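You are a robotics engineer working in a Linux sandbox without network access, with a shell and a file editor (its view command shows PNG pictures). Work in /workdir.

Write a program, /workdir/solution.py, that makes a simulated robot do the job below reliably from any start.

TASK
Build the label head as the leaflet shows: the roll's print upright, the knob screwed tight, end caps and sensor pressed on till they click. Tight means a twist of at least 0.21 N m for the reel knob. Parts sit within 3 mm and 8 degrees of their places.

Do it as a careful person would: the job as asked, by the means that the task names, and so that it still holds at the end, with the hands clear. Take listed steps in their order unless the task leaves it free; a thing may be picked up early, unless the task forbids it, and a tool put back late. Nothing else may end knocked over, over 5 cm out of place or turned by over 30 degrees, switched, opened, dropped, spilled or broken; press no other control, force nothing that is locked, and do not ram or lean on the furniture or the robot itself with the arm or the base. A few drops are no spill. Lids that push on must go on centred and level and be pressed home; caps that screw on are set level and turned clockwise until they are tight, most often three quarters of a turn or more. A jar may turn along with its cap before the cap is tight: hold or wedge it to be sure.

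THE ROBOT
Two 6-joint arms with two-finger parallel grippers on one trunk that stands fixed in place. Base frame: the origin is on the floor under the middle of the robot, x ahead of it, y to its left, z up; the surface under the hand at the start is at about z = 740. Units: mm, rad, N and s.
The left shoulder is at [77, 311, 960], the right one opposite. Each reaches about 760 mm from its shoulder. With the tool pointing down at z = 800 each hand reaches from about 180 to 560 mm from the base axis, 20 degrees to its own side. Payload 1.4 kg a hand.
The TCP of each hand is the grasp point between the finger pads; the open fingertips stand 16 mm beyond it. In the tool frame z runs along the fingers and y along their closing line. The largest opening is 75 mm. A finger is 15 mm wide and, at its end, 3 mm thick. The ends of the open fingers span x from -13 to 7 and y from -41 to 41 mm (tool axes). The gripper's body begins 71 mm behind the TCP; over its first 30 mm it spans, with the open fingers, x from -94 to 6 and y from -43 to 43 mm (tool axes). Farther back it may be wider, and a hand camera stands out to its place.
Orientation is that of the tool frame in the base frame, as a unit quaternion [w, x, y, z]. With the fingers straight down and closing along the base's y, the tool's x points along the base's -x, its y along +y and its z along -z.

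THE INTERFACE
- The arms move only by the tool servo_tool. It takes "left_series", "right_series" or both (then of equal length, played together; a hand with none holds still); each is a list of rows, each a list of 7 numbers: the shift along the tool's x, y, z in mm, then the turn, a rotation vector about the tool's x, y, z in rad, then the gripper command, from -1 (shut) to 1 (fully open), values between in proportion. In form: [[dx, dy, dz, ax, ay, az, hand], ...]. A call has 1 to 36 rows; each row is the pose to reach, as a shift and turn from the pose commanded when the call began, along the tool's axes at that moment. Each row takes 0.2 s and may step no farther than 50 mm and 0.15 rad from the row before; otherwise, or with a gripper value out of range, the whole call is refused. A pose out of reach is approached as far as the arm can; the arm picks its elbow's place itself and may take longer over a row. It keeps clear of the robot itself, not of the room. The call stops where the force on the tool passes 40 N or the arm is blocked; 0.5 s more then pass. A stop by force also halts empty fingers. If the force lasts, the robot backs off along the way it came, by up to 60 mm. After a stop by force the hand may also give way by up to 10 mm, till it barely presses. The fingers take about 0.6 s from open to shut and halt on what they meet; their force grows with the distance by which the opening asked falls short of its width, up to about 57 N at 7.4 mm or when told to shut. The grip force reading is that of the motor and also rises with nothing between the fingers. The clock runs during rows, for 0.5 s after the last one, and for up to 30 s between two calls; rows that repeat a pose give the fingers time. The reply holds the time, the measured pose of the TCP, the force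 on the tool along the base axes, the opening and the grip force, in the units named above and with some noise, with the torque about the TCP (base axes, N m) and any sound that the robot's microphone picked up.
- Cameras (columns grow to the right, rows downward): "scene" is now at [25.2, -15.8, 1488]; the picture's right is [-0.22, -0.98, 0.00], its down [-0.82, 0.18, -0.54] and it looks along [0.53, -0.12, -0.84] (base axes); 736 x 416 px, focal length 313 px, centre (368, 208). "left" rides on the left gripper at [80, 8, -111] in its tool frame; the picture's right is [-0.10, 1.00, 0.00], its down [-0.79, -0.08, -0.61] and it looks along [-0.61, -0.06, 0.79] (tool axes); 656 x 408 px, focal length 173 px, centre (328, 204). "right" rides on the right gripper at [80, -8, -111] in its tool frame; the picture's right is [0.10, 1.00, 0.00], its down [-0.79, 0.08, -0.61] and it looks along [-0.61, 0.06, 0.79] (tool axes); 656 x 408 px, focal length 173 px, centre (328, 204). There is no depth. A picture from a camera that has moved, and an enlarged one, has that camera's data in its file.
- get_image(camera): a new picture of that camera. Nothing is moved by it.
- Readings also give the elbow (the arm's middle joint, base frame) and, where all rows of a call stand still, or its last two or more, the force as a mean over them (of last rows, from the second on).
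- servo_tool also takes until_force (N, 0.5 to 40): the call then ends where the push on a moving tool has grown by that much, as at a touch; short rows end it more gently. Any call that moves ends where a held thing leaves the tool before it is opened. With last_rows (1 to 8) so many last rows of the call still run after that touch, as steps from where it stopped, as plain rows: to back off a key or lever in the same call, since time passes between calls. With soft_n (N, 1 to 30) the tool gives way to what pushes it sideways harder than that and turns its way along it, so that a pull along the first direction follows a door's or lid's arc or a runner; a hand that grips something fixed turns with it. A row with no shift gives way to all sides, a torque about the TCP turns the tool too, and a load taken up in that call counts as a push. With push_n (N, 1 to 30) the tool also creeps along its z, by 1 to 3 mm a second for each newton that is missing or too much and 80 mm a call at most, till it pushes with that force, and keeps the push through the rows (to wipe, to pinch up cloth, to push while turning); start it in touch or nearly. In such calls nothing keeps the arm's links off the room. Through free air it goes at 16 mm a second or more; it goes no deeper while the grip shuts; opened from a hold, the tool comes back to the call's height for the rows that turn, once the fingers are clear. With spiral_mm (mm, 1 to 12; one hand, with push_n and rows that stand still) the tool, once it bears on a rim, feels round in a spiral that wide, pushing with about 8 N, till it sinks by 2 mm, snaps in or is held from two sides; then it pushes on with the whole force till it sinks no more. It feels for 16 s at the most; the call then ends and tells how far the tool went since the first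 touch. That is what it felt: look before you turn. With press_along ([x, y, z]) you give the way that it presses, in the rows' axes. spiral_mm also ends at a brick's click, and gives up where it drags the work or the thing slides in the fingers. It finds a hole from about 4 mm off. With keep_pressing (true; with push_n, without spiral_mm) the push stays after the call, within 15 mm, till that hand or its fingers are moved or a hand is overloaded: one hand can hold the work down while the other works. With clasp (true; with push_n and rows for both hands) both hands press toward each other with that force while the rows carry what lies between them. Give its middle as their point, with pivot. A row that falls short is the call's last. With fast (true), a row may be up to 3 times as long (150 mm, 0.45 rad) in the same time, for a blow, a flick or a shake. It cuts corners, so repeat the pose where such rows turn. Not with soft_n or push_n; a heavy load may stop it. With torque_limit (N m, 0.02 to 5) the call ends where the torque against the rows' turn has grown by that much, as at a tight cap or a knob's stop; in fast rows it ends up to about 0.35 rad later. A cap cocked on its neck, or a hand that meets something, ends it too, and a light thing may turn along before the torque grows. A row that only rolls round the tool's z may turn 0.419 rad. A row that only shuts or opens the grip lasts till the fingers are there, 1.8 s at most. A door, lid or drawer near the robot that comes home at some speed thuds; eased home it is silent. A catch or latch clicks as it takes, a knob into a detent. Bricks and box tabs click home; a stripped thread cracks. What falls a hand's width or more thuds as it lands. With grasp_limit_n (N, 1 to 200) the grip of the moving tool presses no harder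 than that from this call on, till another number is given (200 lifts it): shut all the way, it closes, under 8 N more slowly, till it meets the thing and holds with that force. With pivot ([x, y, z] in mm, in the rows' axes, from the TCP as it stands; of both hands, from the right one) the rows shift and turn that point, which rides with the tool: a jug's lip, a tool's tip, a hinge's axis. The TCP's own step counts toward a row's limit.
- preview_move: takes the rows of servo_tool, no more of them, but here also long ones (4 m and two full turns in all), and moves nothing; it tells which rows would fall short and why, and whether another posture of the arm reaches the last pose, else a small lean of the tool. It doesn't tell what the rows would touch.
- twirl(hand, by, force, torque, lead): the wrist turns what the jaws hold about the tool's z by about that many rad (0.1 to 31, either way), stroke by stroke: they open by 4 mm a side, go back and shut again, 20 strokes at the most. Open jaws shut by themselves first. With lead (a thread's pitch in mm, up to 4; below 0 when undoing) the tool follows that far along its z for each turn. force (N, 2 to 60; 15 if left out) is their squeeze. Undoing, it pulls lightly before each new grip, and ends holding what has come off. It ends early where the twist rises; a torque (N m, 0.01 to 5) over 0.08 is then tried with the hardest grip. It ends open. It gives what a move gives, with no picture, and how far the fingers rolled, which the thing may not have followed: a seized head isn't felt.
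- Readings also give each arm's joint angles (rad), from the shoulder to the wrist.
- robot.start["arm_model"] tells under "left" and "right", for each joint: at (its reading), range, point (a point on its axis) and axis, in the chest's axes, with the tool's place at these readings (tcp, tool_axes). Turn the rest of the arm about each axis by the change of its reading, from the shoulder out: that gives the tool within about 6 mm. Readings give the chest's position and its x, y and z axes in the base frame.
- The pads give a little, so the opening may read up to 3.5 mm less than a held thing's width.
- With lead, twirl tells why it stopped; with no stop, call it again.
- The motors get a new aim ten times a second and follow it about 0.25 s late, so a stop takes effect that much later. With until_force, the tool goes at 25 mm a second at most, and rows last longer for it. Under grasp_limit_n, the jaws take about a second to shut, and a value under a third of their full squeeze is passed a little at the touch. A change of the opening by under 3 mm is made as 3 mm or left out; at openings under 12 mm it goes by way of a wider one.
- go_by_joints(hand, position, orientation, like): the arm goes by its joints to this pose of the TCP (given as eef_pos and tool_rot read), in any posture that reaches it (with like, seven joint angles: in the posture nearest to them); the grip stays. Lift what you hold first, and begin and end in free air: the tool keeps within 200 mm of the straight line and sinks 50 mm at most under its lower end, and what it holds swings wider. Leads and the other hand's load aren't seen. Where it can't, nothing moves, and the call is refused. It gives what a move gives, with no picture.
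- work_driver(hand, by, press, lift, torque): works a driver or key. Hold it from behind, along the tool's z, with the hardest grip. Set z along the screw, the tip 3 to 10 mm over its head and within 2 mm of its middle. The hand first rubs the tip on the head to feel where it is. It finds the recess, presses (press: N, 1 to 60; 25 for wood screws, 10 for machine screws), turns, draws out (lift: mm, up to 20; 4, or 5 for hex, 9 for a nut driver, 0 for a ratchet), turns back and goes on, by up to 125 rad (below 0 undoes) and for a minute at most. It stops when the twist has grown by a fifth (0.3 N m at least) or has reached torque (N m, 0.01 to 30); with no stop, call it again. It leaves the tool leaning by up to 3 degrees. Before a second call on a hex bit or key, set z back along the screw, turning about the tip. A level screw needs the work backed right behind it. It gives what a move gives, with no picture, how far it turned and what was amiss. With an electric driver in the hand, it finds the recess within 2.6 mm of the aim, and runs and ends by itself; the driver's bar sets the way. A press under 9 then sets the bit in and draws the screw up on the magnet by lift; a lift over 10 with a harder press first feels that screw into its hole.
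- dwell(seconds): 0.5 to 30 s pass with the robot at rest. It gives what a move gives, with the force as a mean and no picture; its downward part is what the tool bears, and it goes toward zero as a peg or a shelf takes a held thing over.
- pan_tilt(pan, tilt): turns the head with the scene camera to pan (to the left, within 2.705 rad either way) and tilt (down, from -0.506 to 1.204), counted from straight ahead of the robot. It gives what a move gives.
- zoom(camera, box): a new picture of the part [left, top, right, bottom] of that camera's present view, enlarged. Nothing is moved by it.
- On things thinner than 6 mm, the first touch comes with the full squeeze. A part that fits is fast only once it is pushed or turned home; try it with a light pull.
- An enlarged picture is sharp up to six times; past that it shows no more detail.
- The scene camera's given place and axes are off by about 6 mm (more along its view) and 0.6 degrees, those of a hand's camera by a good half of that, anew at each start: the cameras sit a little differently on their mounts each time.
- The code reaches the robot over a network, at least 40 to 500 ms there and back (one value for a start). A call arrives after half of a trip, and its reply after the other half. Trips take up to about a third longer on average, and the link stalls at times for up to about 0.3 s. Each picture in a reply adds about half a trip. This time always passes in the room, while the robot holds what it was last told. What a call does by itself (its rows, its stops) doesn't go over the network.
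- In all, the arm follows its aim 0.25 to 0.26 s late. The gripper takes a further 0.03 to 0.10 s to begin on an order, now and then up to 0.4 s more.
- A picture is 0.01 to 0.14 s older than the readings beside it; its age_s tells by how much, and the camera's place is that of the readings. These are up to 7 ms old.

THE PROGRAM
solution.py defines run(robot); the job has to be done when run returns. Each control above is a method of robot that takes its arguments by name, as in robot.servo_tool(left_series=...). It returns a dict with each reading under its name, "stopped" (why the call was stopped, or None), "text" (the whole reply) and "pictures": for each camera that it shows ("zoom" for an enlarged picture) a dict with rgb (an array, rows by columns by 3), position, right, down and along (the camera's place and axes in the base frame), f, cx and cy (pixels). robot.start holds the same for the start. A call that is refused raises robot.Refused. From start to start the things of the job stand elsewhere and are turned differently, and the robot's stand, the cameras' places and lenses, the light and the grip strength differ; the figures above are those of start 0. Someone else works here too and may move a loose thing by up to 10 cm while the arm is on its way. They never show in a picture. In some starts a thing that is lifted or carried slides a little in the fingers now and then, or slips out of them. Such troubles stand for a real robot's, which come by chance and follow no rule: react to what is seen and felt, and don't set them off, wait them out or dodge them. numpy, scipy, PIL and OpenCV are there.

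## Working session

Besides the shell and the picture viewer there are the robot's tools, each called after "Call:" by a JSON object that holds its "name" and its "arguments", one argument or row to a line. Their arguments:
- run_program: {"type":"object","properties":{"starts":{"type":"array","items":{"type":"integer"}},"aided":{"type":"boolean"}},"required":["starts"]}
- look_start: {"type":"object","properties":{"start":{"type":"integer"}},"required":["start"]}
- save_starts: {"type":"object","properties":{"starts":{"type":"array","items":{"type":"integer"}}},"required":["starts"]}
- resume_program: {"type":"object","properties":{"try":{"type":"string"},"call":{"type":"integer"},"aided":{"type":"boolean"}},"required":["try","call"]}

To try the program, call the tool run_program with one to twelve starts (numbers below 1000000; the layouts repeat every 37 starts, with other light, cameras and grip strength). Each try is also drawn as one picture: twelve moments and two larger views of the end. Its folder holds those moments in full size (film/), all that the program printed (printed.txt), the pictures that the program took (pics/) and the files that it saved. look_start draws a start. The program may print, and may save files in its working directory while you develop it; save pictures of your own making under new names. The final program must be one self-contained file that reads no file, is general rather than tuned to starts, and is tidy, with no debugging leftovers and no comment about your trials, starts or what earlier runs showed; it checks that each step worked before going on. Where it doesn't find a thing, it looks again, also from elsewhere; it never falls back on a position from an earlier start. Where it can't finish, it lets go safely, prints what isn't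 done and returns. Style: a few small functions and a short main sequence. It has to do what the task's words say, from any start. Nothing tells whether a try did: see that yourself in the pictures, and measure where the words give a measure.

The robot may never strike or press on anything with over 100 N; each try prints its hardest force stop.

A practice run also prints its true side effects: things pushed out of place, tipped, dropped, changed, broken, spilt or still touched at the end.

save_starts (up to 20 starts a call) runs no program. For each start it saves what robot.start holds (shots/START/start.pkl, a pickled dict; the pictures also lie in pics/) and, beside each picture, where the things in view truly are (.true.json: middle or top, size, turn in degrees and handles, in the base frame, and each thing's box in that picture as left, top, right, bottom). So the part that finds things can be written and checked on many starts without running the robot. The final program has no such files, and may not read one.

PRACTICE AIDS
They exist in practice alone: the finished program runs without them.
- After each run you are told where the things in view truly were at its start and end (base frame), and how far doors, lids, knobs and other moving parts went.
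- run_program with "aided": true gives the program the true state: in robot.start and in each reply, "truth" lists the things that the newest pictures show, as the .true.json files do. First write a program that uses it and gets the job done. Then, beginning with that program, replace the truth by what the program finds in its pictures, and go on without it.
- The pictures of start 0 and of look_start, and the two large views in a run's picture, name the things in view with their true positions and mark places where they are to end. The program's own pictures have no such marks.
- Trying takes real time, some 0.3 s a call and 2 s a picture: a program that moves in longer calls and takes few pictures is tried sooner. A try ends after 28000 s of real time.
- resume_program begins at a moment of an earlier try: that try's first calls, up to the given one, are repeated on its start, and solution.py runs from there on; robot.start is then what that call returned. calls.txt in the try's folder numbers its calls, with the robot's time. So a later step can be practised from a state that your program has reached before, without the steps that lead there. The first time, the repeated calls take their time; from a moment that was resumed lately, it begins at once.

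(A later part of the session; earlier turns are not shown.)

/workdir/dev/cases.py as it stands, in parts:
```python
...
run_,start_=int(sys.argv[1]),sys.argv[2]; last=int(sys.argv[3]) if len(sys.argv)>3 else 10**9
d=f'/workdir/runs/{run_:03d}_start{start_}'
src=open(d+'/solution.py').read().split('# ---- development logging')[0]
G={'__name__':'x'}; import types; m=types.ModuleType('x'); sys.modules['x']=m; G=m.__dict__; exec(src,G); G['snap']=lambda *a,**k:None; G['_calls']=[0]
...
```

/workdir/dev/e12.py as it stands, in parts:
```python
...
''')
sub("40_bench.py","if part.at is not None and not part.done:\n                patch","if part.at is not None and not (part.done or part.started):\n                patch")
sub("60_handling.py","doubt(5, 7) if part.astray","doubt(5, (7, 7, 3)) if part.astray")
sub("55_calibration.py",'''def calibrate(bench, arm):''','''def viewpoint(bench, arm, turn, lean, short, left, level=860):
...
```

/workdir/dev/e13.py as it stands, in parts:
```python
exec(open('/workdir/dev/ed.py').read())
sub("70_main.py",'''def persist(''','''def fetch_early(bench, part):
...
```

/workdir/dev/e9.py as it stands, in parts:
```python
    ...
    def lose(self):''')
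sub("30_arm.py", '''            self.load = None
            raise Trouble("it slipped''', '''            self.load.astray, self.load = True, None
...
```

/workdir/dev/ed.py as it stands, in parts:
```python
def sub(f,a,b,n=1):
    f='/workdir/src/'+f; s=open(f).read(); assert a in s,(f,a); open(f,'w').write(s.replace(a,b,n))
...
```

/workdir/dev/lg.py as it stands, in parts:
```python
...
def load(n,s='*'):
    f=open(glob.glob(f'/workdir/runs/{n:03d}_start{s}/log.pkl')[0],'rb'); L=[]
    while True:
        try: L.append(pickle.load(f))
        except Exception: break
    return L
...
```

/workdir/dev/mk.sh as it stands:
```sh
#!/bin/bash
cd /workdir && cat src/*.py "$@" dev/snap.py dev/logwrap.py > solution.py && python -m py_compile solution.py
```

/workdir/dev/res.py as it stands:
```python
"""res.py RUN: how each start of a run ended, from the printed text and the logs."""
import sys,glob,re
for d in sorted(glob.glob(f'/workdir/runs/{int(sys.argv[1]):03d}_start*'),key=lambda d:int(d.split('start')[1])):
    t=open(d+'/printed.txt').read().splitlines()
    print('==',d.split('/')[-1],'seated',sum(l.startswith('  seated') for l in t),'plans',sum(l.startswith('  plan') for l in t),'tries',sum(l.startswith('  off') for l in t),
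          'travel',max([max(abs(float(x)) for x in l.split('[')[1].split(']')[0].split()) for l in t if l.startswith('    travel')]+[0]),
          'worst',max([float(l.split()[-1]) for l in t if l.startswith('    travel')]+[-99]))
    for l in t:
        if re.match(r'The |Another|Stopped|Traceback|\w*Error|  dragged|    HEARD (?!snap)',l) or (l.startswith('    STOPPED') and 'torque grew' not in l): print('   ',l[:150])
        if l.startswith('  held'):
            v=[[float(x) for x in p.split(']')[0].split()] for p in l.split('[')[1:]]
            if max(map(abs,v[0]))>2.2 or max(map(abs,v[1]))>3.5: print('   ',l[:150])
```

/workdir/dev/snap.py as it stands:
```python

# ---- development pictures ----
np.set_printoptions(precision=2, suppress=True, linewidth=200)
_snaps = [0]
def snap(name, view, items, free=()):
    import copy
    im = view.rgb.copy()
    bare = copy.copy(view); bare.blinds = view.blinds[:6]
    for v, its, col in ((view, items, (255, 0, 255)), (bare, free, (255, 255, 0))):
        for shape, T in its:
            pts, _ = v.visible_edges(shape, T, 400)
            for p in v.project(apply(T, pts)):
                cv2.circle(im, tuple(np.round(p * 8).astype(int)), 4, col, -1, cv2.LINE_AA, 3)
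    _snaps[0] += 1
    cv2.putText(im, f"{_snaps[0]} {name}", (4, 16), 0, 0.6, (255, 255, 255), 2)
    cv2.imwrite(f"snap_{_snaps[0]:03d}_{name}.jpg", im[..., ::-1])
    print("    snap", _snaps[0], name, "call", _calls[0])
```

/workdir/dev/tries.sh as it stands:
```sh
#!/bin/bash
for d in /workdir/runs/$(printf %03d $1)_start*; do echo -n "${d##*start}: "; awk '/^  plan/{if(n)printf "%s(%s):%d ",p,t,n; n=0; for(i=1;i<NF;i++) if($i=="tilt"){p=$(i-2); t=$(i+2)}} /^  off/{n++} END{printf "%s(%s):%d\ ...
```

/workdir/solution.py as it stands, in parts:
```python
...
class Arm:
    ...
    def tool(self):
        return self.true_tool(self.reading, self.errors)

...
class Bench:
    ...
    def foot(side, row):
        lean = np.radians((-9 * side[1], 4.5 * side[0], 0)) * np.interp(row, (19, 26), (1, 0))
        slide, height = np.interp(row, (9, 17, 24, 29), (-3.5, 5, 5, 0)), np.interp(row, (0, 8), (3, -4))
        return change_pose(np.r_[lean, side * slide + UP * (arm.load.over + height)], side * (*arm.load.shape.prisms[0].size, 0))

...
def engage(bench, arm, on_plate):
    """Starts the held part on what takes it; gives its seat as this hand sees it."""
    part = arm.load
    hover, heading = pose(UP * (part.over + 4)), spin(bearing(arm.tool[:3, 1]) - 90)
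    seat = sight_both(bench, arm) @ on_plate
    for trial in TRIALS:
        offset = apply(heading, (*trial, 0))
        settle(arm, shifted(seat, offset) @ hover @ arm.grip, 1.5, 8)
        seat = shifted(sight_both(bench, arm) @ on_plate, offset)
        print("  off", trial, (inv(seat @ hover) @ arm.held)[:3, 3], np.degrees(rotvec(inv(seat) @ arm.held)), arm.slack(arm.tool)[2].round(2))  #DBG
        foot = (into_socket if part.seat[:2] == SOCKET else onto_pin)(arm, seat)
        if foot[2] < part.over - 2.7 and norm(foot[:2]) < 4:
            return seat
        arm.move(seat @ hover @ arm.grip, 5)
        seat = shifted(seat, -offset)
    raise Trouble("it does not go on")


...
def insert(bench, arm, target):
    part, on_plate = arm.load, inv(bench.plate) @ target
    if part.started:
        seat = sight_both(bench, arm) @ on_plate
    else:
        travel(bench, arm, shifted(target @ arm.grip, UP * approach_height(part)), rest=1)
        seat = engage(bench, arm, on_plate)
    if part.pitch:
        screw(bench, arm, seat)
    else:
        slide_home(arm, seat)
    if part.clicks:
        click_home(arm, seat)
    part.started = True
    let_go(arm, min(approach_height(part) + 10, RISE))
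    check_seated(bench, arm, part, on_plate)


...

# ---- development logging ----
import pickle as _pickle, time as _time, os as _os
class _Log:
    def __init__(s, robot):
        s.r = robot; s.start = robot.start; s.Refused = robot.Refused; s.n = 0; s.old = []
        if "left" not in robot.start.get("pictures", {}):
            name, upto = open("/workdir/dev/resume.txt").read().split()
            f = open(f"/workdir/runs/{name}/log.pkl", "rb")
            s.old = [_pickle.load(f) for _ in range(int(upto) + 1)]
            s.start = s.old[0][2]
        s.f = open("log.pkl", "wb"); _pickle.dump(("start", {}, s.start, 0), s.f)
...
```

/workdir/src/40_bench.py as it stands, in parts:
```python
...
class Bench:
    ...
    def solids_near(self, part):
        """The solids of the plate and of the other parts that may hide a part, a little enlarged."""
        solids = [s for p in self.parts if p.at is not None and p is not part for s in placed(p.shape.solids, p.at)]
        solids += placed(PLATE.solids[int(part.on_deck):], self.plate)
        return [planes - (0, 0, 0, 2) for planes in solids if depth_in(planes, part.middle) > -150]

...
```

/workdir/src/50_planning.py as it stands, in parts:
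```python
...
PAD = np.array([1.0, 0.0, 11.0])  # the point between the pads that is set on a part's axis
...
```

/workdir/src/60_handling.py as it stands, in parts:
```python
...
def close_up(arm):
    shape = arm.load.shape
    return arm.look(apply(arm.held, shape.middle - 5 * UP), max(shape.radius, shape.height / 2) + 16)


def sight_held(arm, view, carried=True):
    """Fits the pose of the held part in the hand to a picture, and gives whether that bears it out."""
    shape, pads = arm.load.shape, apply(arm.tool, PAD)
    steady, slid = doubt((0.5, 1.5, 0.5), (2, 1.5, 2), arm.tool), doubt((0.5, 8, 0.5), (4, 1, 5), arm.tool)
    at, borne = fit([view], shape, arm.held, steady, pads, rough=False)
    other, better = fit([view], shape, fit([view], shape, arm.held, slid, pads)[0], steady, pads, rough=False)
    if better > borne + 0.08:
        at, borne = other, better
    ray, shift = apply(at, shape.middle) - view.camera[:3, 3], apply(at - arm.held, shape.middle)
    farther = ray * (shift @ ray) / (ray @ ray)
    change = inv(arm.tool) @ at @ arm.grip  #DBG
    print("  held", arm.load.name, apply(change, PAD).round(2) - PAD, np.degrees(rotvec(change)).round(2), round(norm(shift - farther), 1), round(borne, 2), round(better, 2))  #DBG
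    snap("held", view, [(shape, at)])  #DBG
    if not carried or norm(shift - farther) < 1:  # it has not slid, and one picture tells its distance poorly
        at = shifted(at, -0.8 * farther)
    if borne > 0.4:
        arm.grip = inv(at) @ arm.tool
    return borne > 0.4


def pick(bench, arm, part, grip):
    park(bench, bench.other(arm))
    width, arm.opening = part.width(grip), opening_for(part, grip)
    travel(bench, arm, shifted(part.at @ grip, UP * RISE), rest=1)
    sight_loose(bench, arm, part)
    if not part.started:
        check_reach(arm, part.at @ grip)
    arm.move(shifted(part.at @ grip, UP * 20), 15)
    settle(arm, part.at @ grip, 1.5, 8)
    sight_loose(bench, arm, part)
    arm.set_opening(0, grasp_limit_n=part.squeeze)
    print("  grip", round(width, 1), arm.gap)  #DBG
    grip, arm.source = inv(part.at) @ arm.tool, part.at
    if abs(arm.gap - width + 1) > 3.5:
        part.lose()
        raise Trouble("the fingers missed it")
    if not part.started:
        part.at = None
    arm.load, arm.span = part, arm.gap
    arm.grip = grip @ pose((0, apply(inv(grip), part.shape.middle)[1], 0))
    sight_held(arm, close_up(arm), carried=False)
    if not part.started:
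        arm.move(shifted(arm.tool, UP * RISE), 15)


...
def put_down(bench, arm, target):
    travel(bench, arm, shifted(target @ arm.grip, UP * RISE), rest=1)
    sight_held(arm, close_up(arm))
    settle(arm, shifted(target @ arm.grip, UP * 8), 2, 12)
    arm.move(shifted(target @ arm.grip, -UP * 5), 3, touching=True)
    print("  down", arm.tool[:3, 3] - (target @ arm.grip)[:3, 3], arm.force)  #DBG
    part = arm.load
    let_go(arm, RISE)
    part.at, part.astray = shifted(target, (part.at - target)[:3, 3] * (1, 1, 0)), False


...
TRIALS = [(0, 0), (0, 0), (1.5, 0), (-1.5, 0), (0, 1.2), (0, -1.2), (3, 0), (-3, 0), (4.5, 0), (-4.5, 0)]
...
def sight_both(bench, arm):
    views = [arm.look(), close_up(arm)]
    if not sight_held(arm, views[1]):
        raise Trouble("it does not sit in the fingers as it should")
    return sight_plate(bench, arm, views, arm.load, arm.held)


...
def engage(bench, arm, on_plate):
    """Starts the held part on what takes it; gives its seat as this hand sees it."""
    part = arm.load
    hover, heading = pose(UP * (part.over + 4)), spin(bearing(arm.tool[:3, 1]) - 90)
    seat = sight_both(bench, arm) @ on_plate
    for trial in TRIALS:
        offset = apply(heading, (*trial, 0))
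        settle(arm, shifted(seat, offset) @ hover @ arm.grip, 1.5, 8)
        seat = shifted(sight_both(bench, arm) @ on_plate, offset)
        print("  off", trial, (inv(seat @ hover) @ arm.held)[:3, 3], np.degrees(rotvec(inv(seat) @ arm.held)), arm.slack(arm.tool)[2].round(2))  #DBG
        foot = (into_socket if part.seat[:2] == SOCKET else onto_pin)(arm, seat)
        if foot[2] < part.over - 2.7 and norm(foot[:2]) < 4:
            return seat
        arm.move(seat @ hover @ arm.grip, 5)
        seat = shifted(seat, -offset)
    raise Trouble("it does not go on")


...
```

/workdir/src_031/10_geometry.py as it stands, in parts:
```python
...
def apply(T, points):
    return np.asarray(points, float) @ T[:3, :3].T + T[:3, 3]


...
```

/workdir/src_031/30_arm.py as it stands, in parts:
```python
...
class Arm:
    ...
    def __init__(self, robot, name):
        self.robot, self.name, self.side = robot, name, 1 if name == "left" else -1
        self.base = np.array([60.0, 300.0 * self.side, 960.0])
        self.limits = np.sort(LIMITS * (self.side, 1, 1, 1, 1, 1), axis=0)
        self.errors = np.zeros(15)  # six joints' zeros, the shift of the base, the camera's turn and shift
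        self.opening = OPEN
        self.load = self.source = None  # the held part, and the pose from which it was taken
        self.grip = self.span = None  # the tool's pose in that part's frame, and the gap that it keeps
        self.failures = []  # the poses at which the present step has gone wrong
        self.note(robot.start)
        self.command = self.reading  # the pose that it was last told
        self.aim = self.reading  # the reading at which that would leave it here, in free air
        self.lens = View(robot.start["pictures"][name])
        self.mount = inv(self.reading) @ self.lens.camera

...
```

View /workdir/pics/a.png

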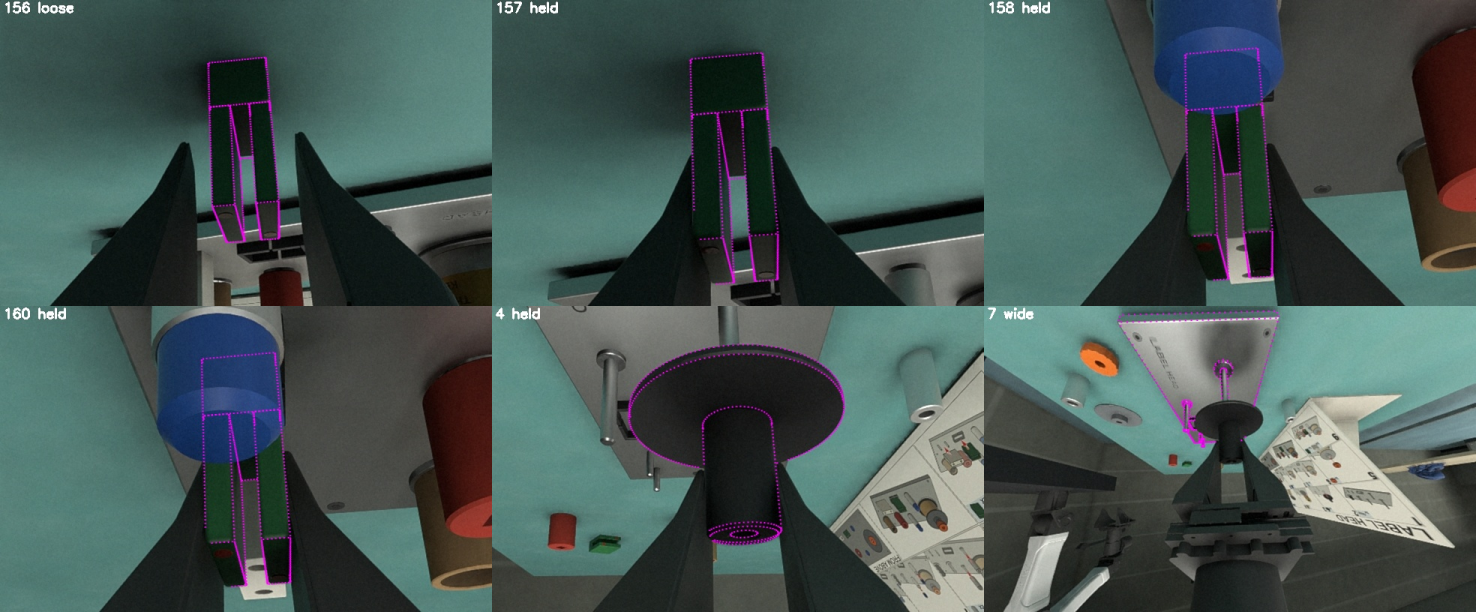

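```bash
cd /workdir && cat > dev/bias.py <<'E'
"""bias.py RUN START...: where parts went on, against the aim, in the hand's heading frame."""
import sys,pickle,io,contextlib,types,numpy as np
from numpy.linalg import inv
run_=int(sys.argv[1])
for start_ in sys.argv[2:]:
    d=f'/workdir/runs/{run_:03d}_start{start_}'
    src=open(d+'/solution.py').read().split('# ---- development logging')[0]
    src=src.replace("        if foot[2] < part.over - 2.7 and norm(foot[:2]) < 4:\n","        _note(arm, part, trial, heading, seat, foot)\n        if foot[2] < part.over - 2.7 and norm(foot[:2]) < 4:\n")
    src=src.replace("    if part.clicks:\n        click_home","    _home(arm, part, seat)\n    if part.clicks:\n        click_home")
    m=types.ModuleType('x'); sys.modules['x']=m; G=m.__dict__; exec(src,G); G['snap']=lambda *a,**k:None; G['_calls']=[0]
    f=open(d+'/log.pkl','rb'); out=[]
    class End(BaseException): pass
    class R:
        class Refused(Exception): pass
        def __init__(s): s.start=pickle.load(f)[2]; s.n=0
        def __getattr__(s,name):
            def call(**kw):
                try: l=pickle.load(f)
                except Exception: raise End
                s.n+=1; assert l[0]==name,(s.n,l[0],name)
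                return l[2]
            return call
    def note(arm,part,trial,heading,seat,foot):
        w=heading[:3,:3].T@seat[:3,:3]@foot
        out.append(dict(start=start_,arm=arm.name,part=part.name,tilt=np.degrees(np.arcsin(-arm.tool[2,0])),trial=trial,foot=w,ok=foot[2]<part.over-2.7,heading=heading,reach=np.linalg.norm((seat[:3,3]-arm.base)[:2]),rel=G['bearing'](heading[:3,0])-G['bearing'](seat[:3,3]-arm.base),cam=arm.errors[12:].copy(),call=r.n))
    def home(arm,part,seat):
        if out: out[-1]['home']=out[-1]['heading'][:3,:3].T@(arm.held-seat)[:3,3]
    G['_note'],G['_home']=note,home; r=R()
    try:
        with contextlib.redirect_stdout(io.StringIO()): G['run'](r)
    except (End,AssertionError) as e: print('end',r.n,repr(e))
    pickle.dump(out,open(f'/workdir/dev/cases/bias_{run_}_{start_}.pkl','wb'))
E
(python dev/bias.py 34 38 44 52; python dev/bias.py 32 47) & (python dev/bias.py 34 37 39 41; python dev/bias.py 32 50); wait; cat > dev/bias2.py <<'E'
import pickle,glob,numpy as np,sys
np.set_printoptions(precision=1,suppress=True,linewidth=200)
A=[x for f in sorted(glob.glob('/workdir/dev/cases/bias_*')) if any(f'bias_{r}_' in f for r in sys.argv[1:]) for x in pickle.load(open(f,'rb'))]
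ok=[x for x in A if x['ok']]
for s in sorted({x['start'] for x in ok}):
    for arm in ('left','right'):
        X=[x for x in ok if x['start']==s and x['arm']==arm]
        if X: print(s,arm[0],X[0]['cam'],' '.join(f"{x['part'].split()[-1][:4]}{x['tilt']:.0f}:{x['foot'][0]+x['trial'][0]:+.1f},{x['foot'][1]+x['trial'][1]:+.1f}" for x in X))
for p in dict.fromkeys(x['part'] for x in ok):
    X=np.array([x['foot'][:2]+x['trial'] for x in ok if x['part']==p]); print(p,X.mean(0),X.std(0))
for lo,hi in ((-20,3),(3,20),(20,32),(32,60)):
    X=np.array([x['foot'][:2]+x['trial'] for x in ok if lo<=x['tilt']<hi]); print(lo,hi,len(X),X.mean(0),X.std(0))
E
python dev/bias2.py 32 34
```

```text
37 l [ 2.8 -0.3 -5.9] roll35:+0.2,+0.9 cap37:+0.5,+0.6
37 r [0.8 0.8 0.7] hub30:-0.9,-1.3 roll-0:-0.1,-1.5 disc18:-0.6,-1.2 knob11:+0.9,-0.1 roll7:-0.7,-1.4 cap31:-0.0,-0.3 core36:-1.0,-0.3 roll7:+0.3,-0.9 bloc1:+0.7,+0.7 sens12:-1.8,+0.2
38 l [0.1 3.9 5.3] hub37:-3.1,-1.9 roll23:-2.1,-1.1 disc24:-2.2,-1.6 knob23:-0.0,-1.5 roll36:-3.9,-0.4 roll20:-0.8,-2.2 cap36:-2.2,+0.3 cap19:-1.5,-2.2 sens31:-5.0,-1.5
38 r [ 0.4 -0.7  0.7] core41:-1.0,-0.5 roll42:-0.6,-0.6 bloc25:-0.5,-0.5
39 l [ 2.6 -0.2 -1.4] roll24:+0.2,+0.1
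39 r [ 0.3 -0.6 -2.3] hub0:+0.1,-0.6 roll25:-1.7,-0.2 disc0:+0.2,-0.6 knob-12:-0.6,+0.2 roll6:+1.4,+0.8 cap-5:+0.5,-0.0 cap-6:+0.4,+1.4 core-6:+1.5,+0.1 roll-0:+0.9,-0.6 bloc-6:+0.2,-0.4 sens12:-0.4,+0.5
41 l [ 0.5 -0.9 -4.1] hub-0:-0.1,+1.3 roll-6:+0.7,+1.4 disc0:-0.0,+2.0 knob-0:+1.9,+0.7 roll0:+0.2,-2.9 core24:-0.7,-0.6 roll12:+0.1,+1.0 bloc41:-1.1,-1.9
41 r [-0.5 -0.1 -0.3] roll17:-1.5,-0.9 cap17:-0.7,-0.0 cap1:+1.4,-0.3 sens18:+0.0,+0.3
44 l [2.1 0.5 2.1] hub-12:-0.7,-0.9 roll-0:-0.1,+0.6 disc-0:-0.7,+1.1 knob-1:+0.8,+0.1 roll34:-3.7,-1.4 roll34:-3.1,-0.9 roll23:-2.7,-0.2
44 r [1.1 2.  0.8] cap1:+0.2,+0.6 cap31:+0.1,-0.8 core24:-0.2,-0.5 roll12:-0.4,-0.8 bloc11:-1.3,-0.3 sens5:+0.2,-1.1
47 l [-0.1 -2.4  0.9] hub36:-1.7,-0.2
47 r [ 3.3 -1.8  2.7] roll1:+0.6,+1.9 disc1:+1.4,+1.4 knob6:+0.8,-1.6 roll23:-1.7,-0.4 roll-6:-0.3,-1.5 cap24:-0.4,+0.2 cap1:+1.0,+0.2 core42:-0.1,+0.6 roll41:-0.4,-0.4 bloc42:-1.5,+0.3 sens24:-1.7,+1.7
50 l [ 0.8 -1.4 -6. ] hub31:-1.3,-2.7 roll39:-1.2,-1.3 knob37:-2.1,-0.7
50 r [-3.1  1.4 -2.6] disc19:-1.1,+0.0 roll17:-0.9,-0.1 roll20:-0.6,-0.2 cap-6:+0.5,+0.3 cap1:+1.0,-0.4 core0:+1.7,-0.8 roll6:+0.0,-0.8 bloc41:-1.9,+0.3 sens11:-1.6,-0.2
52 l [-2.7  1.4  0.6] roll31:-0.4,+0.4 disc30:-0.8,-0.1 knob38:-0.0,+0.3 roll35:-1.1,+0.6
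52 r [ 1.7 -2.  -6.4] hub23:-1.6,-0.8 roll35:-1.3,+0.8 cap36:+0.5,-1.2 cap31:+0.6,-1.0 core1:+1.1,-1.2 roll6:+0.8,+0.3 bloc-0:+0.7,-0.3 sens12:+0.4,+0.3
reel hub [-1.2 -0.9] [1.  1.1]
label roll [-0.5  0. ] [1.  1.2]
reel disc [-0.5  0.1] [1.  1.2]
reel knob [ 0.2 -0.3] [1.1 0.8]
back guide roller [-1.7 -0.4] [1.6 0.8]
front guide roller [-0.6 -0.7] [0.9 1.3]
back end cap [-0.2 -0. ] [0.9 0.5]
front end cap [ 0.4 -0.3] [0.8 1. ]
card core [ 0.2 -0.4] [1.1 0.5]
drive roller [ 0.1 -0.4] [0.5 0.6]
peel block [-0.6 -0.3] [1.  0.7]
gap sensor [-1.2  0. ] [1.6 0.9]
-20 3 30 [0.5 0.1] [0.7 1.1]
3 20 22 [-0.3 -0.4] [0.9 0.8]
20 32 23 [-1.1 -0.7] [1.2 0.9]
32 60 22 [-1.4 -0.3] [1.3 0.8]
```

```bash
cd /workdir && cat > dev/e14.py <<'E'
exec(open('/workdir/dev/ed.py').read())
sub("40_bench.py","for p in self.parts if p.at is not None and p is not part for s in","for p in self.parts if p.at is not None and p.name != part.name for s in")
sub("60_handling.py",'''def sight_held(arm, view, carried=True):
    """Fits the pose of the held part in the hand to a picture, and gives whether that bears it out."""
    shape, pads = arm.load.shape, apply(arm.tool, PAD)
''','''def sight_held(bench, arm, view, carried=True):
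    """Fits the pose of the held part in the hand to a picture, and gives whether that bears it out."""
    shape, pads, view = arm.load.shape, apply(arm.tool, PAD), copy(view)
    view.blinds = view.blinds + bench.solids_near(replace(arm.load, at=arm.held))
''')
sub("60_handling.py","sight_held(arm, close_up(arm), carried=False)","sight_held(bench, arm, close_up(arm), carried=False)")
sub("60_handling.py","sight_held(arm, close_up(arm))","sight_held(bench, arm, close_up(arm))")
sub("60_handling.py","sight_held(arm, views[1])","sight_held(bench, arm, views[1])")
sub("30_arm.py","        self.note(robot.start)\n","        self.misses = [np.zeros(3)] * 2  # how far ahead and to the left of where it saw their places parts have gone on\n        self.note(robot.start)\n")
sub("60_handling.py",'''    for trial in TRIALS:
        offset = apply(heading, (*trial, 0))
''','''    sag = np.array([0.5 + 3.2 * min(arm.tool[2, 0], 0), 0, 0])  # a leaning hand overreaches
    for trial in TRIALS:
        offset = apply(heading, sag + np.mean(arm.misses, axis=0) + (*trial, 0))
''')
sub("60_handling.py",'''norm(foot[:2]) < 4:
            return seat
''','''norm(foot[:2]) < 4:
            arm.misses.append((apply(inv(heading), offset + (arm.held - seat)[:3, 3]) - sag) * (1, 1, 0))
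            print("  miss", arm.name, arm.misses[-1], np.mean(arm.misses, axis=0))  #DBG
            return seat
''')
E
python dev/e14.py && dev/mk.sh && sed -n '/^def engage/,/^def slide/p' src/60_handling.py
```

```text
def engage(bench, arm, on_plate):
    """Starts the held part on what takes it; gives its seat as this hand sees it."""
    part = arm.load
    hover, heading = pose(UP * (part.over + 4)), spin(bearing(arm.tool[:3, 1]) - 90)
    seat = sight_both(bench, arm) @ on_plate
    sag = np.array([0.5 + 3.2 * min(arm.tool[2, 0], 0), 0, 0])  # a leaning hand overreaches
    for trial in TRIALS:
        offset = apply(heading, sag + np.mean(arm.misses, axis=0) + (*trial, 0))
        settle(arm, shifted(seat, offset) @ hover @ arm.grip, 1.5, 8)
        seat = shifted(sight_both(bench, arm) @ on_plate, offset)
        print("  off", trial, (inv(seat @ hover) @ arm.held)[:3, 3], np.degrees(rotvec(inv(seat) @ arm.held)), arm.slack(arm.tool)[2].round(2))  #DBG
        foot = (into_socket if part.seat[:2] == SOCKET else onto_pin)(arm, seat)
        if foot[2] < part.over - 2.7 and norm(foot[:2]) < 4:
            arm.misses.append((apply(inv(heading), offset + (arm.held - seat)[:3, 3]) - sag) * (1, 1, 0))
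            print("  miss", arm.name, arm.misses[-1], np.mean(arm.misses, axis=0))  #DBG
            return seat
        arm.move(seat @ hover @ arm.grip, 5)
        seat = shifted(seat, -offset)
    raise Trouble("it does not go on")


def slide_home(arm, seat):
```

```bash
cd /workdir && sed -i 's/and norm(foot\[:2\]) < 4:/and norm(foot[:2]) < 5.5:/' src/60_handling.py && dev/mk.sh
```

```text
(no output)
```

Call:
{"name": "run_program", "arguments": {
  "starts": [48,49,54,55,56,75]
}}

```text
start 48: the program ran to its end; ended at 1187 s after 639 calls; force stops 0; side effects: none; picture: runs/035_start48/film.png
truly, at the start (base frame, mm): label head plate middle [489.0, -83.0, 786.0], turned -162.0 degrees; reel hub middle [511.0, 302.0, 762.0], turned 13.0 degrees; narrow label roll middle [377.0, 316.0, 760.0], turned 170.0 degrees; reel disc middle [529.0, 133.0, 747.0], turned 116.0 degrees; guide roller middle [435.0, 79.0, 761.0], turned 14.0 degrees; guide roller middle [610.0, 81.0, 761.0], turned 140.0 degrees; drive roller middle [293.0, -121.0, 761.0], turned -56.0 degrees; card core middle [712.0, -248.0, 761.0], turned -7.0 degrees; peel block middle [399.0, -352.0, 761.0], turned 153.0 degrees; reel knob middle [640.0, 152.0, 748.0], turned -54.0 degrees; end cap middle [540.0, -312.0, 747.0], turned -36.0 degrees; end cap middle [464.0, -495.0, 747.0], turned -64.0 degrees; gap sensor middle [356.0, -285.0, 749.0], turned -15.0 degrees
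truly, at the end (base frame, mm): label head plate middle [489.0, -83.0, 786.0], turned -162.0 degrees; reel hub middle [580.0, -75.0, 781.0], turned -47.0 degrees; narrow label roll middle [580.0, -75.0, 782.0], turned 52.0 degrees; reel disc middle [580.0, -75.0, 811.0], turned 47.0 degrees; guide roller middle [504.0, -30.0, 780.0], turned 14.0 degrees; guide roller middle [512.0, -117.0, 780.0], turned 85.0 degrees; drive roller middle [453.0, -120.0, 780.0], turned -163.0 degrees; card core middle [399.0, -150.0, 780.0], turned -57.0 degrees; peel block middle [379.0, -71.0, 777.0], turned -162.0 degrees; reel knob middle [581.0, -75.0, 827.0], turned -98.0 degrees; end cap middle [504.0, -31.0, 808.0], turned -122.0 degrees; end cap middle [512.0, -117.0, 808.0], turned 82.0 degrees; gap sensor middle [447.0, -49.0, 780.0], turned -163.0 degrees
..............................................................................................................................................................................................................................................................................................................................................................................................................................................................................................................................................................................................................................................................................................................................................................................................................................................................................................................................................................................................................................................................................................................................................................................................................................................................................................................................................................................................................................................................................................................................................................................................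.....................................................................................................................................................................................................................................................................................................................................................................................................................................................................................................................................................................................................................................................................................................................................................................................................................................................................................................................................................................................................

start 49: the program ran to its end; ended at 1433 s after 737 calls; force stops 0; side effects: none; picture: runs/035_start49/film.png
truly, at the start (base frame, mm): label head plate middle [513.0, -108.0, 786.0], turned -98.0 degrees; reel hub middle [639.0, 123.0, 762.0], turned -68.0 degrees; narrow label roll middle [389.0, 115.0, 760.0], turned 83.0 degrees; reel disc middle [686.0, -14.0, 747.0], turned -76.0 degrees; guide roller middle [526.0, 323.0, 761.0], turned 8.0 degrees; guide roller middle [485.0, 75.0, 761.0], turned 84.0 degrees; drive roller middle [391.0, -322.0, 761.0], turned 126.0 degrees; card core middle [378.0, -238.0, 761.0], turned 0.0 degrees; peel block middle [372.0, -10.0, 761.0], turned 157.0 degrees; reel knob middle [393.0, 265.0, 748.0], turned 70.0 degrees; end cap middle [635.0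, -247.0, 747.0], turned -27.0 degrees; end cap middle [480.0, -437.0, 747.0], turned -7.0 degrees; gap sensor middle [663.0, -458.0, 749.0], turned -169.0 degrees
truly, at the end (base frame, mm): label head plate middle [513.0, -108.0, 786.0], turned -98.0 degrees; reel hub middle [546.0, -22.0, 781.0], turned -126.0 degrees; narrow label roll middle [546.0, -22.0, 782.0], turned -24.0 degrees; reel disc middle [546.0, -21.0, 811.0], turned -131.0 degrees; guide roller middle [555.0, -102.0, 780.0], turned 62.0 degrees; guide roller middle [473.0, -72.0, 780.0], turned -11.0 degrees; drive roller middle [532.0, -156.0, 780.0], turned 82.0 degrees; card core middle [534.0, -218.0, 780.0], turned -46.0 degrees; peel block middle [455.0, -200.0, 777.0], turned -98.0 degrees; reel knob middle [546.0, -22.0, 827.0], turned -96.0 degrees; end cap middle [473.0, -72.0, 808.0], turned -79.0 degrees; end cap middle [555.0, -102.0, 808.0], turned -54.0 degrees; gap sensor middle [465.0, -131.0, 780.0], turned -99.0 degrees
.......................................................................................................................................................................................................................................................................................................................................................................................................................................................................................................................................................................................................................................................................................................................................................................................................................................................................................................................................................................................................................................................................................................................................................................................................................................................................................................................................................................................................................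............................................................................................................................................................................................................................................................................................................................................................................................................................................................................................................................................................................................................................................................................................................................................................................................................................................................................................................................................................................................................................................................................................................................................................................

start 54: the program ran to its end; ended at 870 s after 535 calls; force stops 0; side effects: none; picture: runs/035_start54/film.png
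truly, at the start (base frame, mm): label head plate middle [428.0, 239.0, 786.0], turned -90.0 degrees; reel hub middle [487.0, 594.0, 762.0], turned -27.0 degrees; narrow label roll middle [360.0, 523.0, 760.0], turned -48.0 degrees; reel disc middle [642.0, 371.0, 747.0], turned -84.0 degrees; guide roller middle [632.0, 212.0, 761.0], turned -97.0 degrees; guide roller middle [767.0, 372.0, 761.0], turned -30.0 degrees; drive roller middle [376.0, -173.0, 761.0], turned 107.0 degrees; card core middle [633.0, 44.0, 761.0], turned -144.0 degrees; peel block middle [432.0, -67.0, 761.0], turned -176.0 degrees; reel knob middle [315.0, 172.0, 748.0], turned 86.0 degrees; end cap middle [595.0, 162.0, 747.0], turned -92.0 degrees; end cap middle [535.0, -140.0, 747.0], turned 22.0 degrees; gap sensor middle [359.0, -270.0, 749.0], turned 149.0 degrees
truly, at the end (base frame, mm): label head plate middle [428.0, 239.0, 786.0], turned -90.0 degrees; reel hub middle [448.0, 329.0, 781.0], turned 107.0 degrees; narrow label roll middle [449.0, 329.0, 782.0], turned 162.0 degrees; reel disc middle [448.0, 329.0, 811.0], turned 178.0 degrees; guide roller middle [384.0, 269.0, 780.0], turned -121.0 degrees; guide roller middle [468.0, 251.0, 780.0], turned -102.0 degrees; drive roller middle [453.0, 194.0, 780.0], turned 91.0 degrees; card core middle [465.0, 133.0, 780.0], turned -162.0 degrees; peel block middle [383.0, 140.0, 777.0], turned 90.0 degrees; reel knob middle [448.0, 329.0, 827.0], turned -28.0 degrees; end cap middle [383.0, 269.0, 808.0], turned -49.0 degrees; end cap middle [468.0, 251.0, 808.0], turned 21.0 degrees; gap sensor middle [383.0, 209.0, 780.0], turned 90.0 degrees
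................................................................................................................................................................................................................................................................................................................................................................................................................................................................................................................................................................................................................................................................................................................................................................................................................................................................................................................................................................................................................................................................................................................................................................................................................................................................................................................................................................................................................................................................................................................................................................................................................................................................................................................................................................................................................................................................................................................................................................................................................................................................................................................................................................................................................................................................................................................................................................................................................................................................................................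...................................................................................................

start 55: the program ran to its end; ended at 1097 s after 595 calls; force stops 0; side effects: none; picture: runs/035_start55/film.png
truly, at the start (base frame, mm): label head plate middle [480.0, -50.0, 786.0], turned -90.0 degrees; reel hub middle [643.0, 49.0, 762.0], turned 110.0 degrees; narrow label roll middle [367.0, 302.0, 760.0], turned 59.0 degrees; reel disc middle [479.0, 365.0, 747.0], turned 21.0 degrees; guide roller middle [656.0, -55.0, 761.0], turned 78.0 degrees; guide roller middle [555.0, 227.0, 761.0], turned 21.0 degrees; drive roller middle [383.0, -242.0, 761.0], turned -17.0 degrees; card core middle [303.0, -449.0, 761.0], turned -163.0 degrees; peel block middle [320.0, -63.0, 761.0], turned 165.0 degrees; reel knob middle [398.0, 163.0, 748.0], turned 146.0 degrees; end cap middle [343.0, -155.0, 747.0], turned -56.0 degrees; end cap middle [464.0, -230.0, 747.0], turned -140.0 degrees; gap sensor middle [618.0, -200.0, 749.0], turned 67.0 degrees
truly, at the end (base frame, mm): label head plate middle [481.0, -50.0, 786.0], turned -90.0 degrees; reel hub middle [501.0, 40.0, 781.0], turned 43.0 degrees; narrow label roll middle [501.0, 40.0, 782.0], turned -75.0 degrees; reel disc middle [500.0, 40.0, 811.0], turned -84.0 degrees; guide roller middle [520.0, -38.0, 780.0], turned 70.0 degrees; guide roller middle [435.0, -20.0, 780.0], turned -9.0 degrees; drive roller middle [505.0, -96.0, 780.0], turned 0.0 degrees; card core middle [516.0, -156.0, 780.0], turned -104.0 degrees; peel block middle [435.0, -151.0, 777.0], turned -91.0 degrees; reel knob middle [501.0, 40.0, 827.0], turned -16.0 degrees; end cap middle [436.0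, -20.0, 808.0], turned -80.0 degrees; end cap middle [521.0, -38.0, 808.0], turned 118.0 degrees; gap sensor middle [435.0, -80.0, 780.0], turned -91.0 degrees
...............................................................................................................................................................................................................................................................................................................................................................................................................................................................................................................................................................................................................................................................................................................................................................................................................................................................................................................................................................................................................................................................................................................................................................................................................................................................................................................................................................................................................................................................................................................................................................................................................................................................................................................................................................................................................................................................................................................................................................................................................................................................................................................................................................................................................................................................................................................................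....................................................................................................................................................................................................................................................................

start 56: the program ran to its end; ended at 974 s after 569 calls; force stops 0; side effects: none; picture: runs/035_start56/film.png
truly, at the start (base frame, mm): label head plate middle [480.0, -150.0, 786.0], turned -90.0 degrees; reel hub middle [704.0, 180.0, 762.0], turned -33.0 degrees; narrow label roll middle [386.0, 41.0, 760.0], turned 80.0 degrees; reel disc middle [556.0, 73.0, 747.0], turned 20.0 degrees; guide roller middle [548.0, 169.0, 761.0], turned -25.0 degrees; guide roller middle [478.0, 22.0, 761.0], turned 101.0 degrees; drive roller middle [496.0, -353.0, 761.0], turned 157.0 degrees; card core middle [343.0, -268.0, 761.0], turned -131.0 degrees; peel block middle [341.0, -412.0, 761.0], turned 49.0 degrees; reel knob middle [348.0, -96.0, 748.0], turned 158.0 degrees; end cap middle [442.0, -346.0, 747.0], turned 18.0 degrees; end cap middle [535.0, -445.0, 747.0], turned -71.0 degrees; gap sensor middle [541.0, -613.0, 749.0], turned -41.0 degrees
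truly, at the end (base frame, mm): label head plate middle [480.0, -149.0, 786.0], turned -90.0 degrees; reel hub middle [501.0, -60.0, 781.0], turned -147.0 degrees; narrow label roll middle [501.0, -60.0, 782.0], turned 40.0 degrees; reel disc middle [500.0, -59.0, 811.0], turned 44.0 degrees; guide roller middle [436.0, -120.0, 780.0], turned -139.0 degrees; guide roller middle [521.0, -138.0, 780.0], turned -36.0 degrees; drive roller middle [505.0, -194.0, 780.0], turned -90.0 degrees; card core middle [516.0, -256.0, 780.0], turned 142.0 degrees; peel block middle [435.0, -249.0, 777.0], turned 90.0 degrees; reel knob middle [501.0, -59.0, 827.0], turned 77.0 degrees; end cap middle [520.0, -138.0, 808.0], turned 40.0 degrees; end cap middle [435.0, -119.0, 808.0], turned -28.0 degrees; gap sensor middle [435.0, -179.0, 780.0], turned 89.0 degrees
.............................................................................................................................................................................................................................................................................................................................................................................................................................................................................................................................................................................................................................................................................................................................................................................................................................................................................................................................................................................................................................................................................................................................................................................................................................................................................................................................................................................................................................................................................................................................................................................................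......................................................................................................................................................................................................................................................................................................................................................................................................................................................................................................................................................................................................................................................................................................................................................................................................................................................................................................................................................................................................

start 75: the program ran to its end; ended at 1090 s after 686 calls; force stops 0; side effects: none; picture: runs/035_start75/film.png
truly, at the start (base frame, mm): label head plate middle [571.0, 58.0, 786.0], turned -78.0 degrees; reel hub middle [646.0, 406.0, 762.0], turned 5.0 degrees; narrow label roll middle [441.0, 288.0, 760.0], turned -156.0 degrees; reel disc middle [383.0, 1.0, 747.0], turned 155.0 degrees; guide roller middle [712.0, 90.0, 761.0], turned -103.0 degrees; guide roller middle [378.0, 90.0, 761.0], turned 125.0 degrees; drive roller middle [438.0, -261.0, 761.0], turned -50.0 degrees; card core middle [638.0, -345.0, 761.0], turned 161.0 degrees; peel block middle [588.0, -264.0, 761.0], turned 86.0 degrees; reel knob middle [430.0, 133.0, 748.0], turned 139.0 degrees; end cap middle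 [562.0, -429.0, 747.0], turned -60.0 degrees; gap sensor middle [480.0, -374.0, 749.0], turned 155.0 degrees
truly, at the end (base frame, mm): label head plate middle [571.0, 58.0, 786.0], turned -78.0 degrees; reel hub middle [573.0, 150.0, 781.0], turned -101.0 degrees; narrow label roll middle [573.0, 150.0, 782.0], turned -116.0 degrees; reel disc middle [573.0, 150.0, 811.0], turned 75.0 degrees; guide roller middle [608.0, 78.0, 780.0], turned -146.0 degrees; guide roller middle [522.0, 78.0, 780.0], turned 70.0 degrees; drive roller middle [605.0, 19.0, 780.0], turned 12.0 degrees; card core middle [628.0, -38.0, 780.0], turned 147.0 degrees; peel block middle [548.0, -49.0, 777.0], turned 102.0 degrees; reel knob middle [573.0, 150.0, 827.0], turned 40.0 degrees; end cap middle [521.0, 78.0, 808.0], turned 30.0 degrees; end cap middle [608.0, 78.0, 808.0], turned 115.0 degrees; gap sensor middle [533.0, 19.0, 780.0], turned 102.0 degrees
.............................................................................................................................................................................................................................................................................................................................................................................................................................................................................................................................................................................................................................................................................................................................................................................................................................................................................................................................................................................................................................................................................................................................................................................................................................................................................................................................................................................................................................................................................................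......................................................................................................................................................................................................................................................................................................................................................................................................................................................................................................................................................................................................................................................................................................................................................................................................................................................................................................................................................................................................................................................................................................
```

```bash
cd /workdir; cp -r src src_035; python dev/res.py 35 | uniq -c; dev/tries.sh 35; for s in 48 49 54 55 56 75; do echo -n "$s: "; grep -E "tighten" runs/035_start$s/printed.txt | tail -12 | awk '{printf "%s ",$4}'; echo; done
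```

```text
      1 == 035_start48 seated 12 plans 16 tries 15 travel 8.6 worst 0.5
      1       held card core [ 1.71 -0.22  2.29] [ 0.01 -0.27 -0.01] 2.7 0.82 0.82
      1       held gap sensor [ 0.88  0.17 -1.89] [ 0.43 -3.87 -0.11] 0.6 0.89 0.87
      1 == 035_start49 seated 12 plans 20 tries 18 travel 7.3 worst 0.5
      1     Another try (reel disc): it is out of reach.
      1     Another try (reel disc): it lies farther off than it seemed.
      1       held back guide roller [-0.77 -0.14  6.22] [0.86 0.67 0.09] 2.7 0.83 0.83
      1         STOPPED stopped in row 4 (right hand): the held thing left the tool; the commanded pose is now the measured one ] | right joints allow a turn abou
      1     Another try (back guide roller): it slipped out of the fingers.
      1         STOPPED stopped in row 1 (right hand): the held thing left the tool; the commanded pose is now the measured one 9] | right joints allow a turn abo
      1     Another try (front guide roller): it slipped out of the fingers.
      1     Another try (front guide roller): it lies otherwise than it seemed.
      1 == 035_start54 seated 12 plans 15 tries 15 travel 7.1 worst -0.5
      1       held card core [-0.57  0.64 -2.28] [ 0.12  1.   -0.09] 1.9 0.8 0.8
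      1       held gap sensor [ 1.47  0.14 -2.65] [-0.08 -0.78 -0.09] 0.2 0.68 0.73
      1       held gap sensor [ 1.46  0.15 -2.55] [-0.09 -0.2  -0.07] 0.1 0.7 0.72
      1 == 035_start55 seated 12 plans 14 tries 20 travel 6.4 worst -0.7
      1       held label roll [-1.74 -0.    2.48] [ 0.01 -0.84 -0.  ] 0.2 0.68 0.73
      1       held gap sensor [1.63 0.18 2.35] [0.28 6.14 0.03] 2.4 0.86 0.86
      1 == 035_start56 seated 12 plans 16 tries 16 travel 8.7 worst -0.1
      1       held reel disc [-2.91  2.22  0.45] [-0.22 -0.25  0.12] 3.3 0.84 0.84
      1       held front guide roller [ 0.29  2.38 -1.34] [ 0.3   1.35 -0.16] 2.4 0.89 0.89
      1         STOPPED stopped in row 5 (right hand): the held thing left the tool; the commanded pose is now the measured one 1] | right joints allow a turn abo
      1     Another try (back end cap): it slipped out of the fingers.
      1 == 035_start75 seated 12 plans 16 tries 22 travel 7.1 worst -0.2
      1       held label roll [1.09 0.38 3.45] [-0.7  -2.07  0.29] 2.8 0.78 0.78
      1       held back guide roller [ 0.96  0.07 -2.36] [ 0.05 -3.   -0.04] 0.4 0.9 0.9
      1       held gap sensor [5.1  0.23 0.58] [-0.01 -4.14 -0.18] 4.5 0.93 0.93
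      1       held gap sensor [-0.36  0.01 -2.88] [ 1.2  -4.94  0.97] 1.9 0.8 0.8
      1       held gap sensor [ 3.55  0.13 -2.04] [0.11 5.9  0.23] 1.9 0.83 0.83
48: hub(30):1 roll(30):1 disc(42):1 knob(36):1 roller(36):2 roller(18):1 cap(0):1 cap(18):3 core(42):1 roller(0):1 block(0):1 sensor(12):1
49: hub(36):1 roll(30):1 disc(57):3 knob(42):1 roller(18):1 roller(24):1 cap(18):1 cap(24):1 core(0):1 roller(12):5 block(0):1 sensor(12):1
54: hub(-6):1 roll(0):1 disc(30):1 knob(0):1 roller(0):1 roller(30):1 cap(0):1 cap(-12):1 core(36):1 roller(24):1 block(18):4 sensor(6):1
55: hub(42):6 roll(24):1 disc(18):1 knob(24):1 roller(42):3 roller(-12):1 cap(24):1 cap(0):1 core(0):1 roller(12):1 block(0):1 sensor(12):2
56: hub(-6):1 roll(-6):1 disc(30):1 knob(12):1 roller(18):1 roller(30):1 cap(0):1 cap(0):1 core(0):1 roller(0):1 block(0):5 sensor(12):1
75: hub(36):1 roll(24):1 disc(24):1 knob(24):2 roller(36):3 roller(-12):1 cap(36):1 cap(-6):1 core(36):1 roller(42):3 block(24):1 sensor(30):6
48: 0.1 0.18 0.17 0.08 0.17 0.24 0.18 0.15 0.09 0.28 0.61 0.23 
49: 0.03 0.08 0.08 0.12 0.18 0.12 0.16 0.16 -0.09 0.13 0.45 0.48 
54: 0.08 0.13 0.26 0.15 0.18 0.18 0.26 0.31 0.29 0.34 0.35 0.36 
55: 0.04 0.19 0.18 0.18 0.29 0.25 0.21 0.28 0.31 0.29 0.37 0.52 
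56: 0.2 0.16 0.2 0.04 0.1 0.22 0.19 0.21 0.27 0.29 0.45 0.51 
75: 0.18 0.25 0.14 0.21 0.25 0.42 0.28 0.28 0.21 0.37 0.36 0.37 
```

```bash
cd /workdir && ls && wc -l src/*.py && diff -r src src_035 && echo same && cat dev/mk.sh && grep -c '#DBG' src/*.py
```

```text
__pycache__
dev
pics
runs
shots
solution.py
src
src_022
src_025
src_031
src_035
src_v1
start0
   21 src/00_head.py
  144 src/10_geometry.py
  110 src/15_parts.py
  132 src/20_vision.py
  189 src/30_arm.py
  157 src/35_finding.py
  133 src/40_bench.py
  289 src/50_planning.py
   45 src/55_calibration.py
  272 src/60_handling.py
   78 src/65_screwing.py
  104 src/70_main.py
 1674 total
same
#!/bin/bash
cd /workdir && cat src/*.py "$@" dev/snap.py dev/logwrap.py > solution.py && python -m py_compile solution.py
src/00_head.py:0
src/10_geometry.py:0
src/15_parts.py:0
src/20_vision.py:0
src/30_arm.py:2
src/35_finding.py:1
src/40_bench.py:3
src/50_planning.py:5
src/55_calibration.py:2
src/60_handling.py:18
src/65_screwing.py:3
src/70_main.py:0
```

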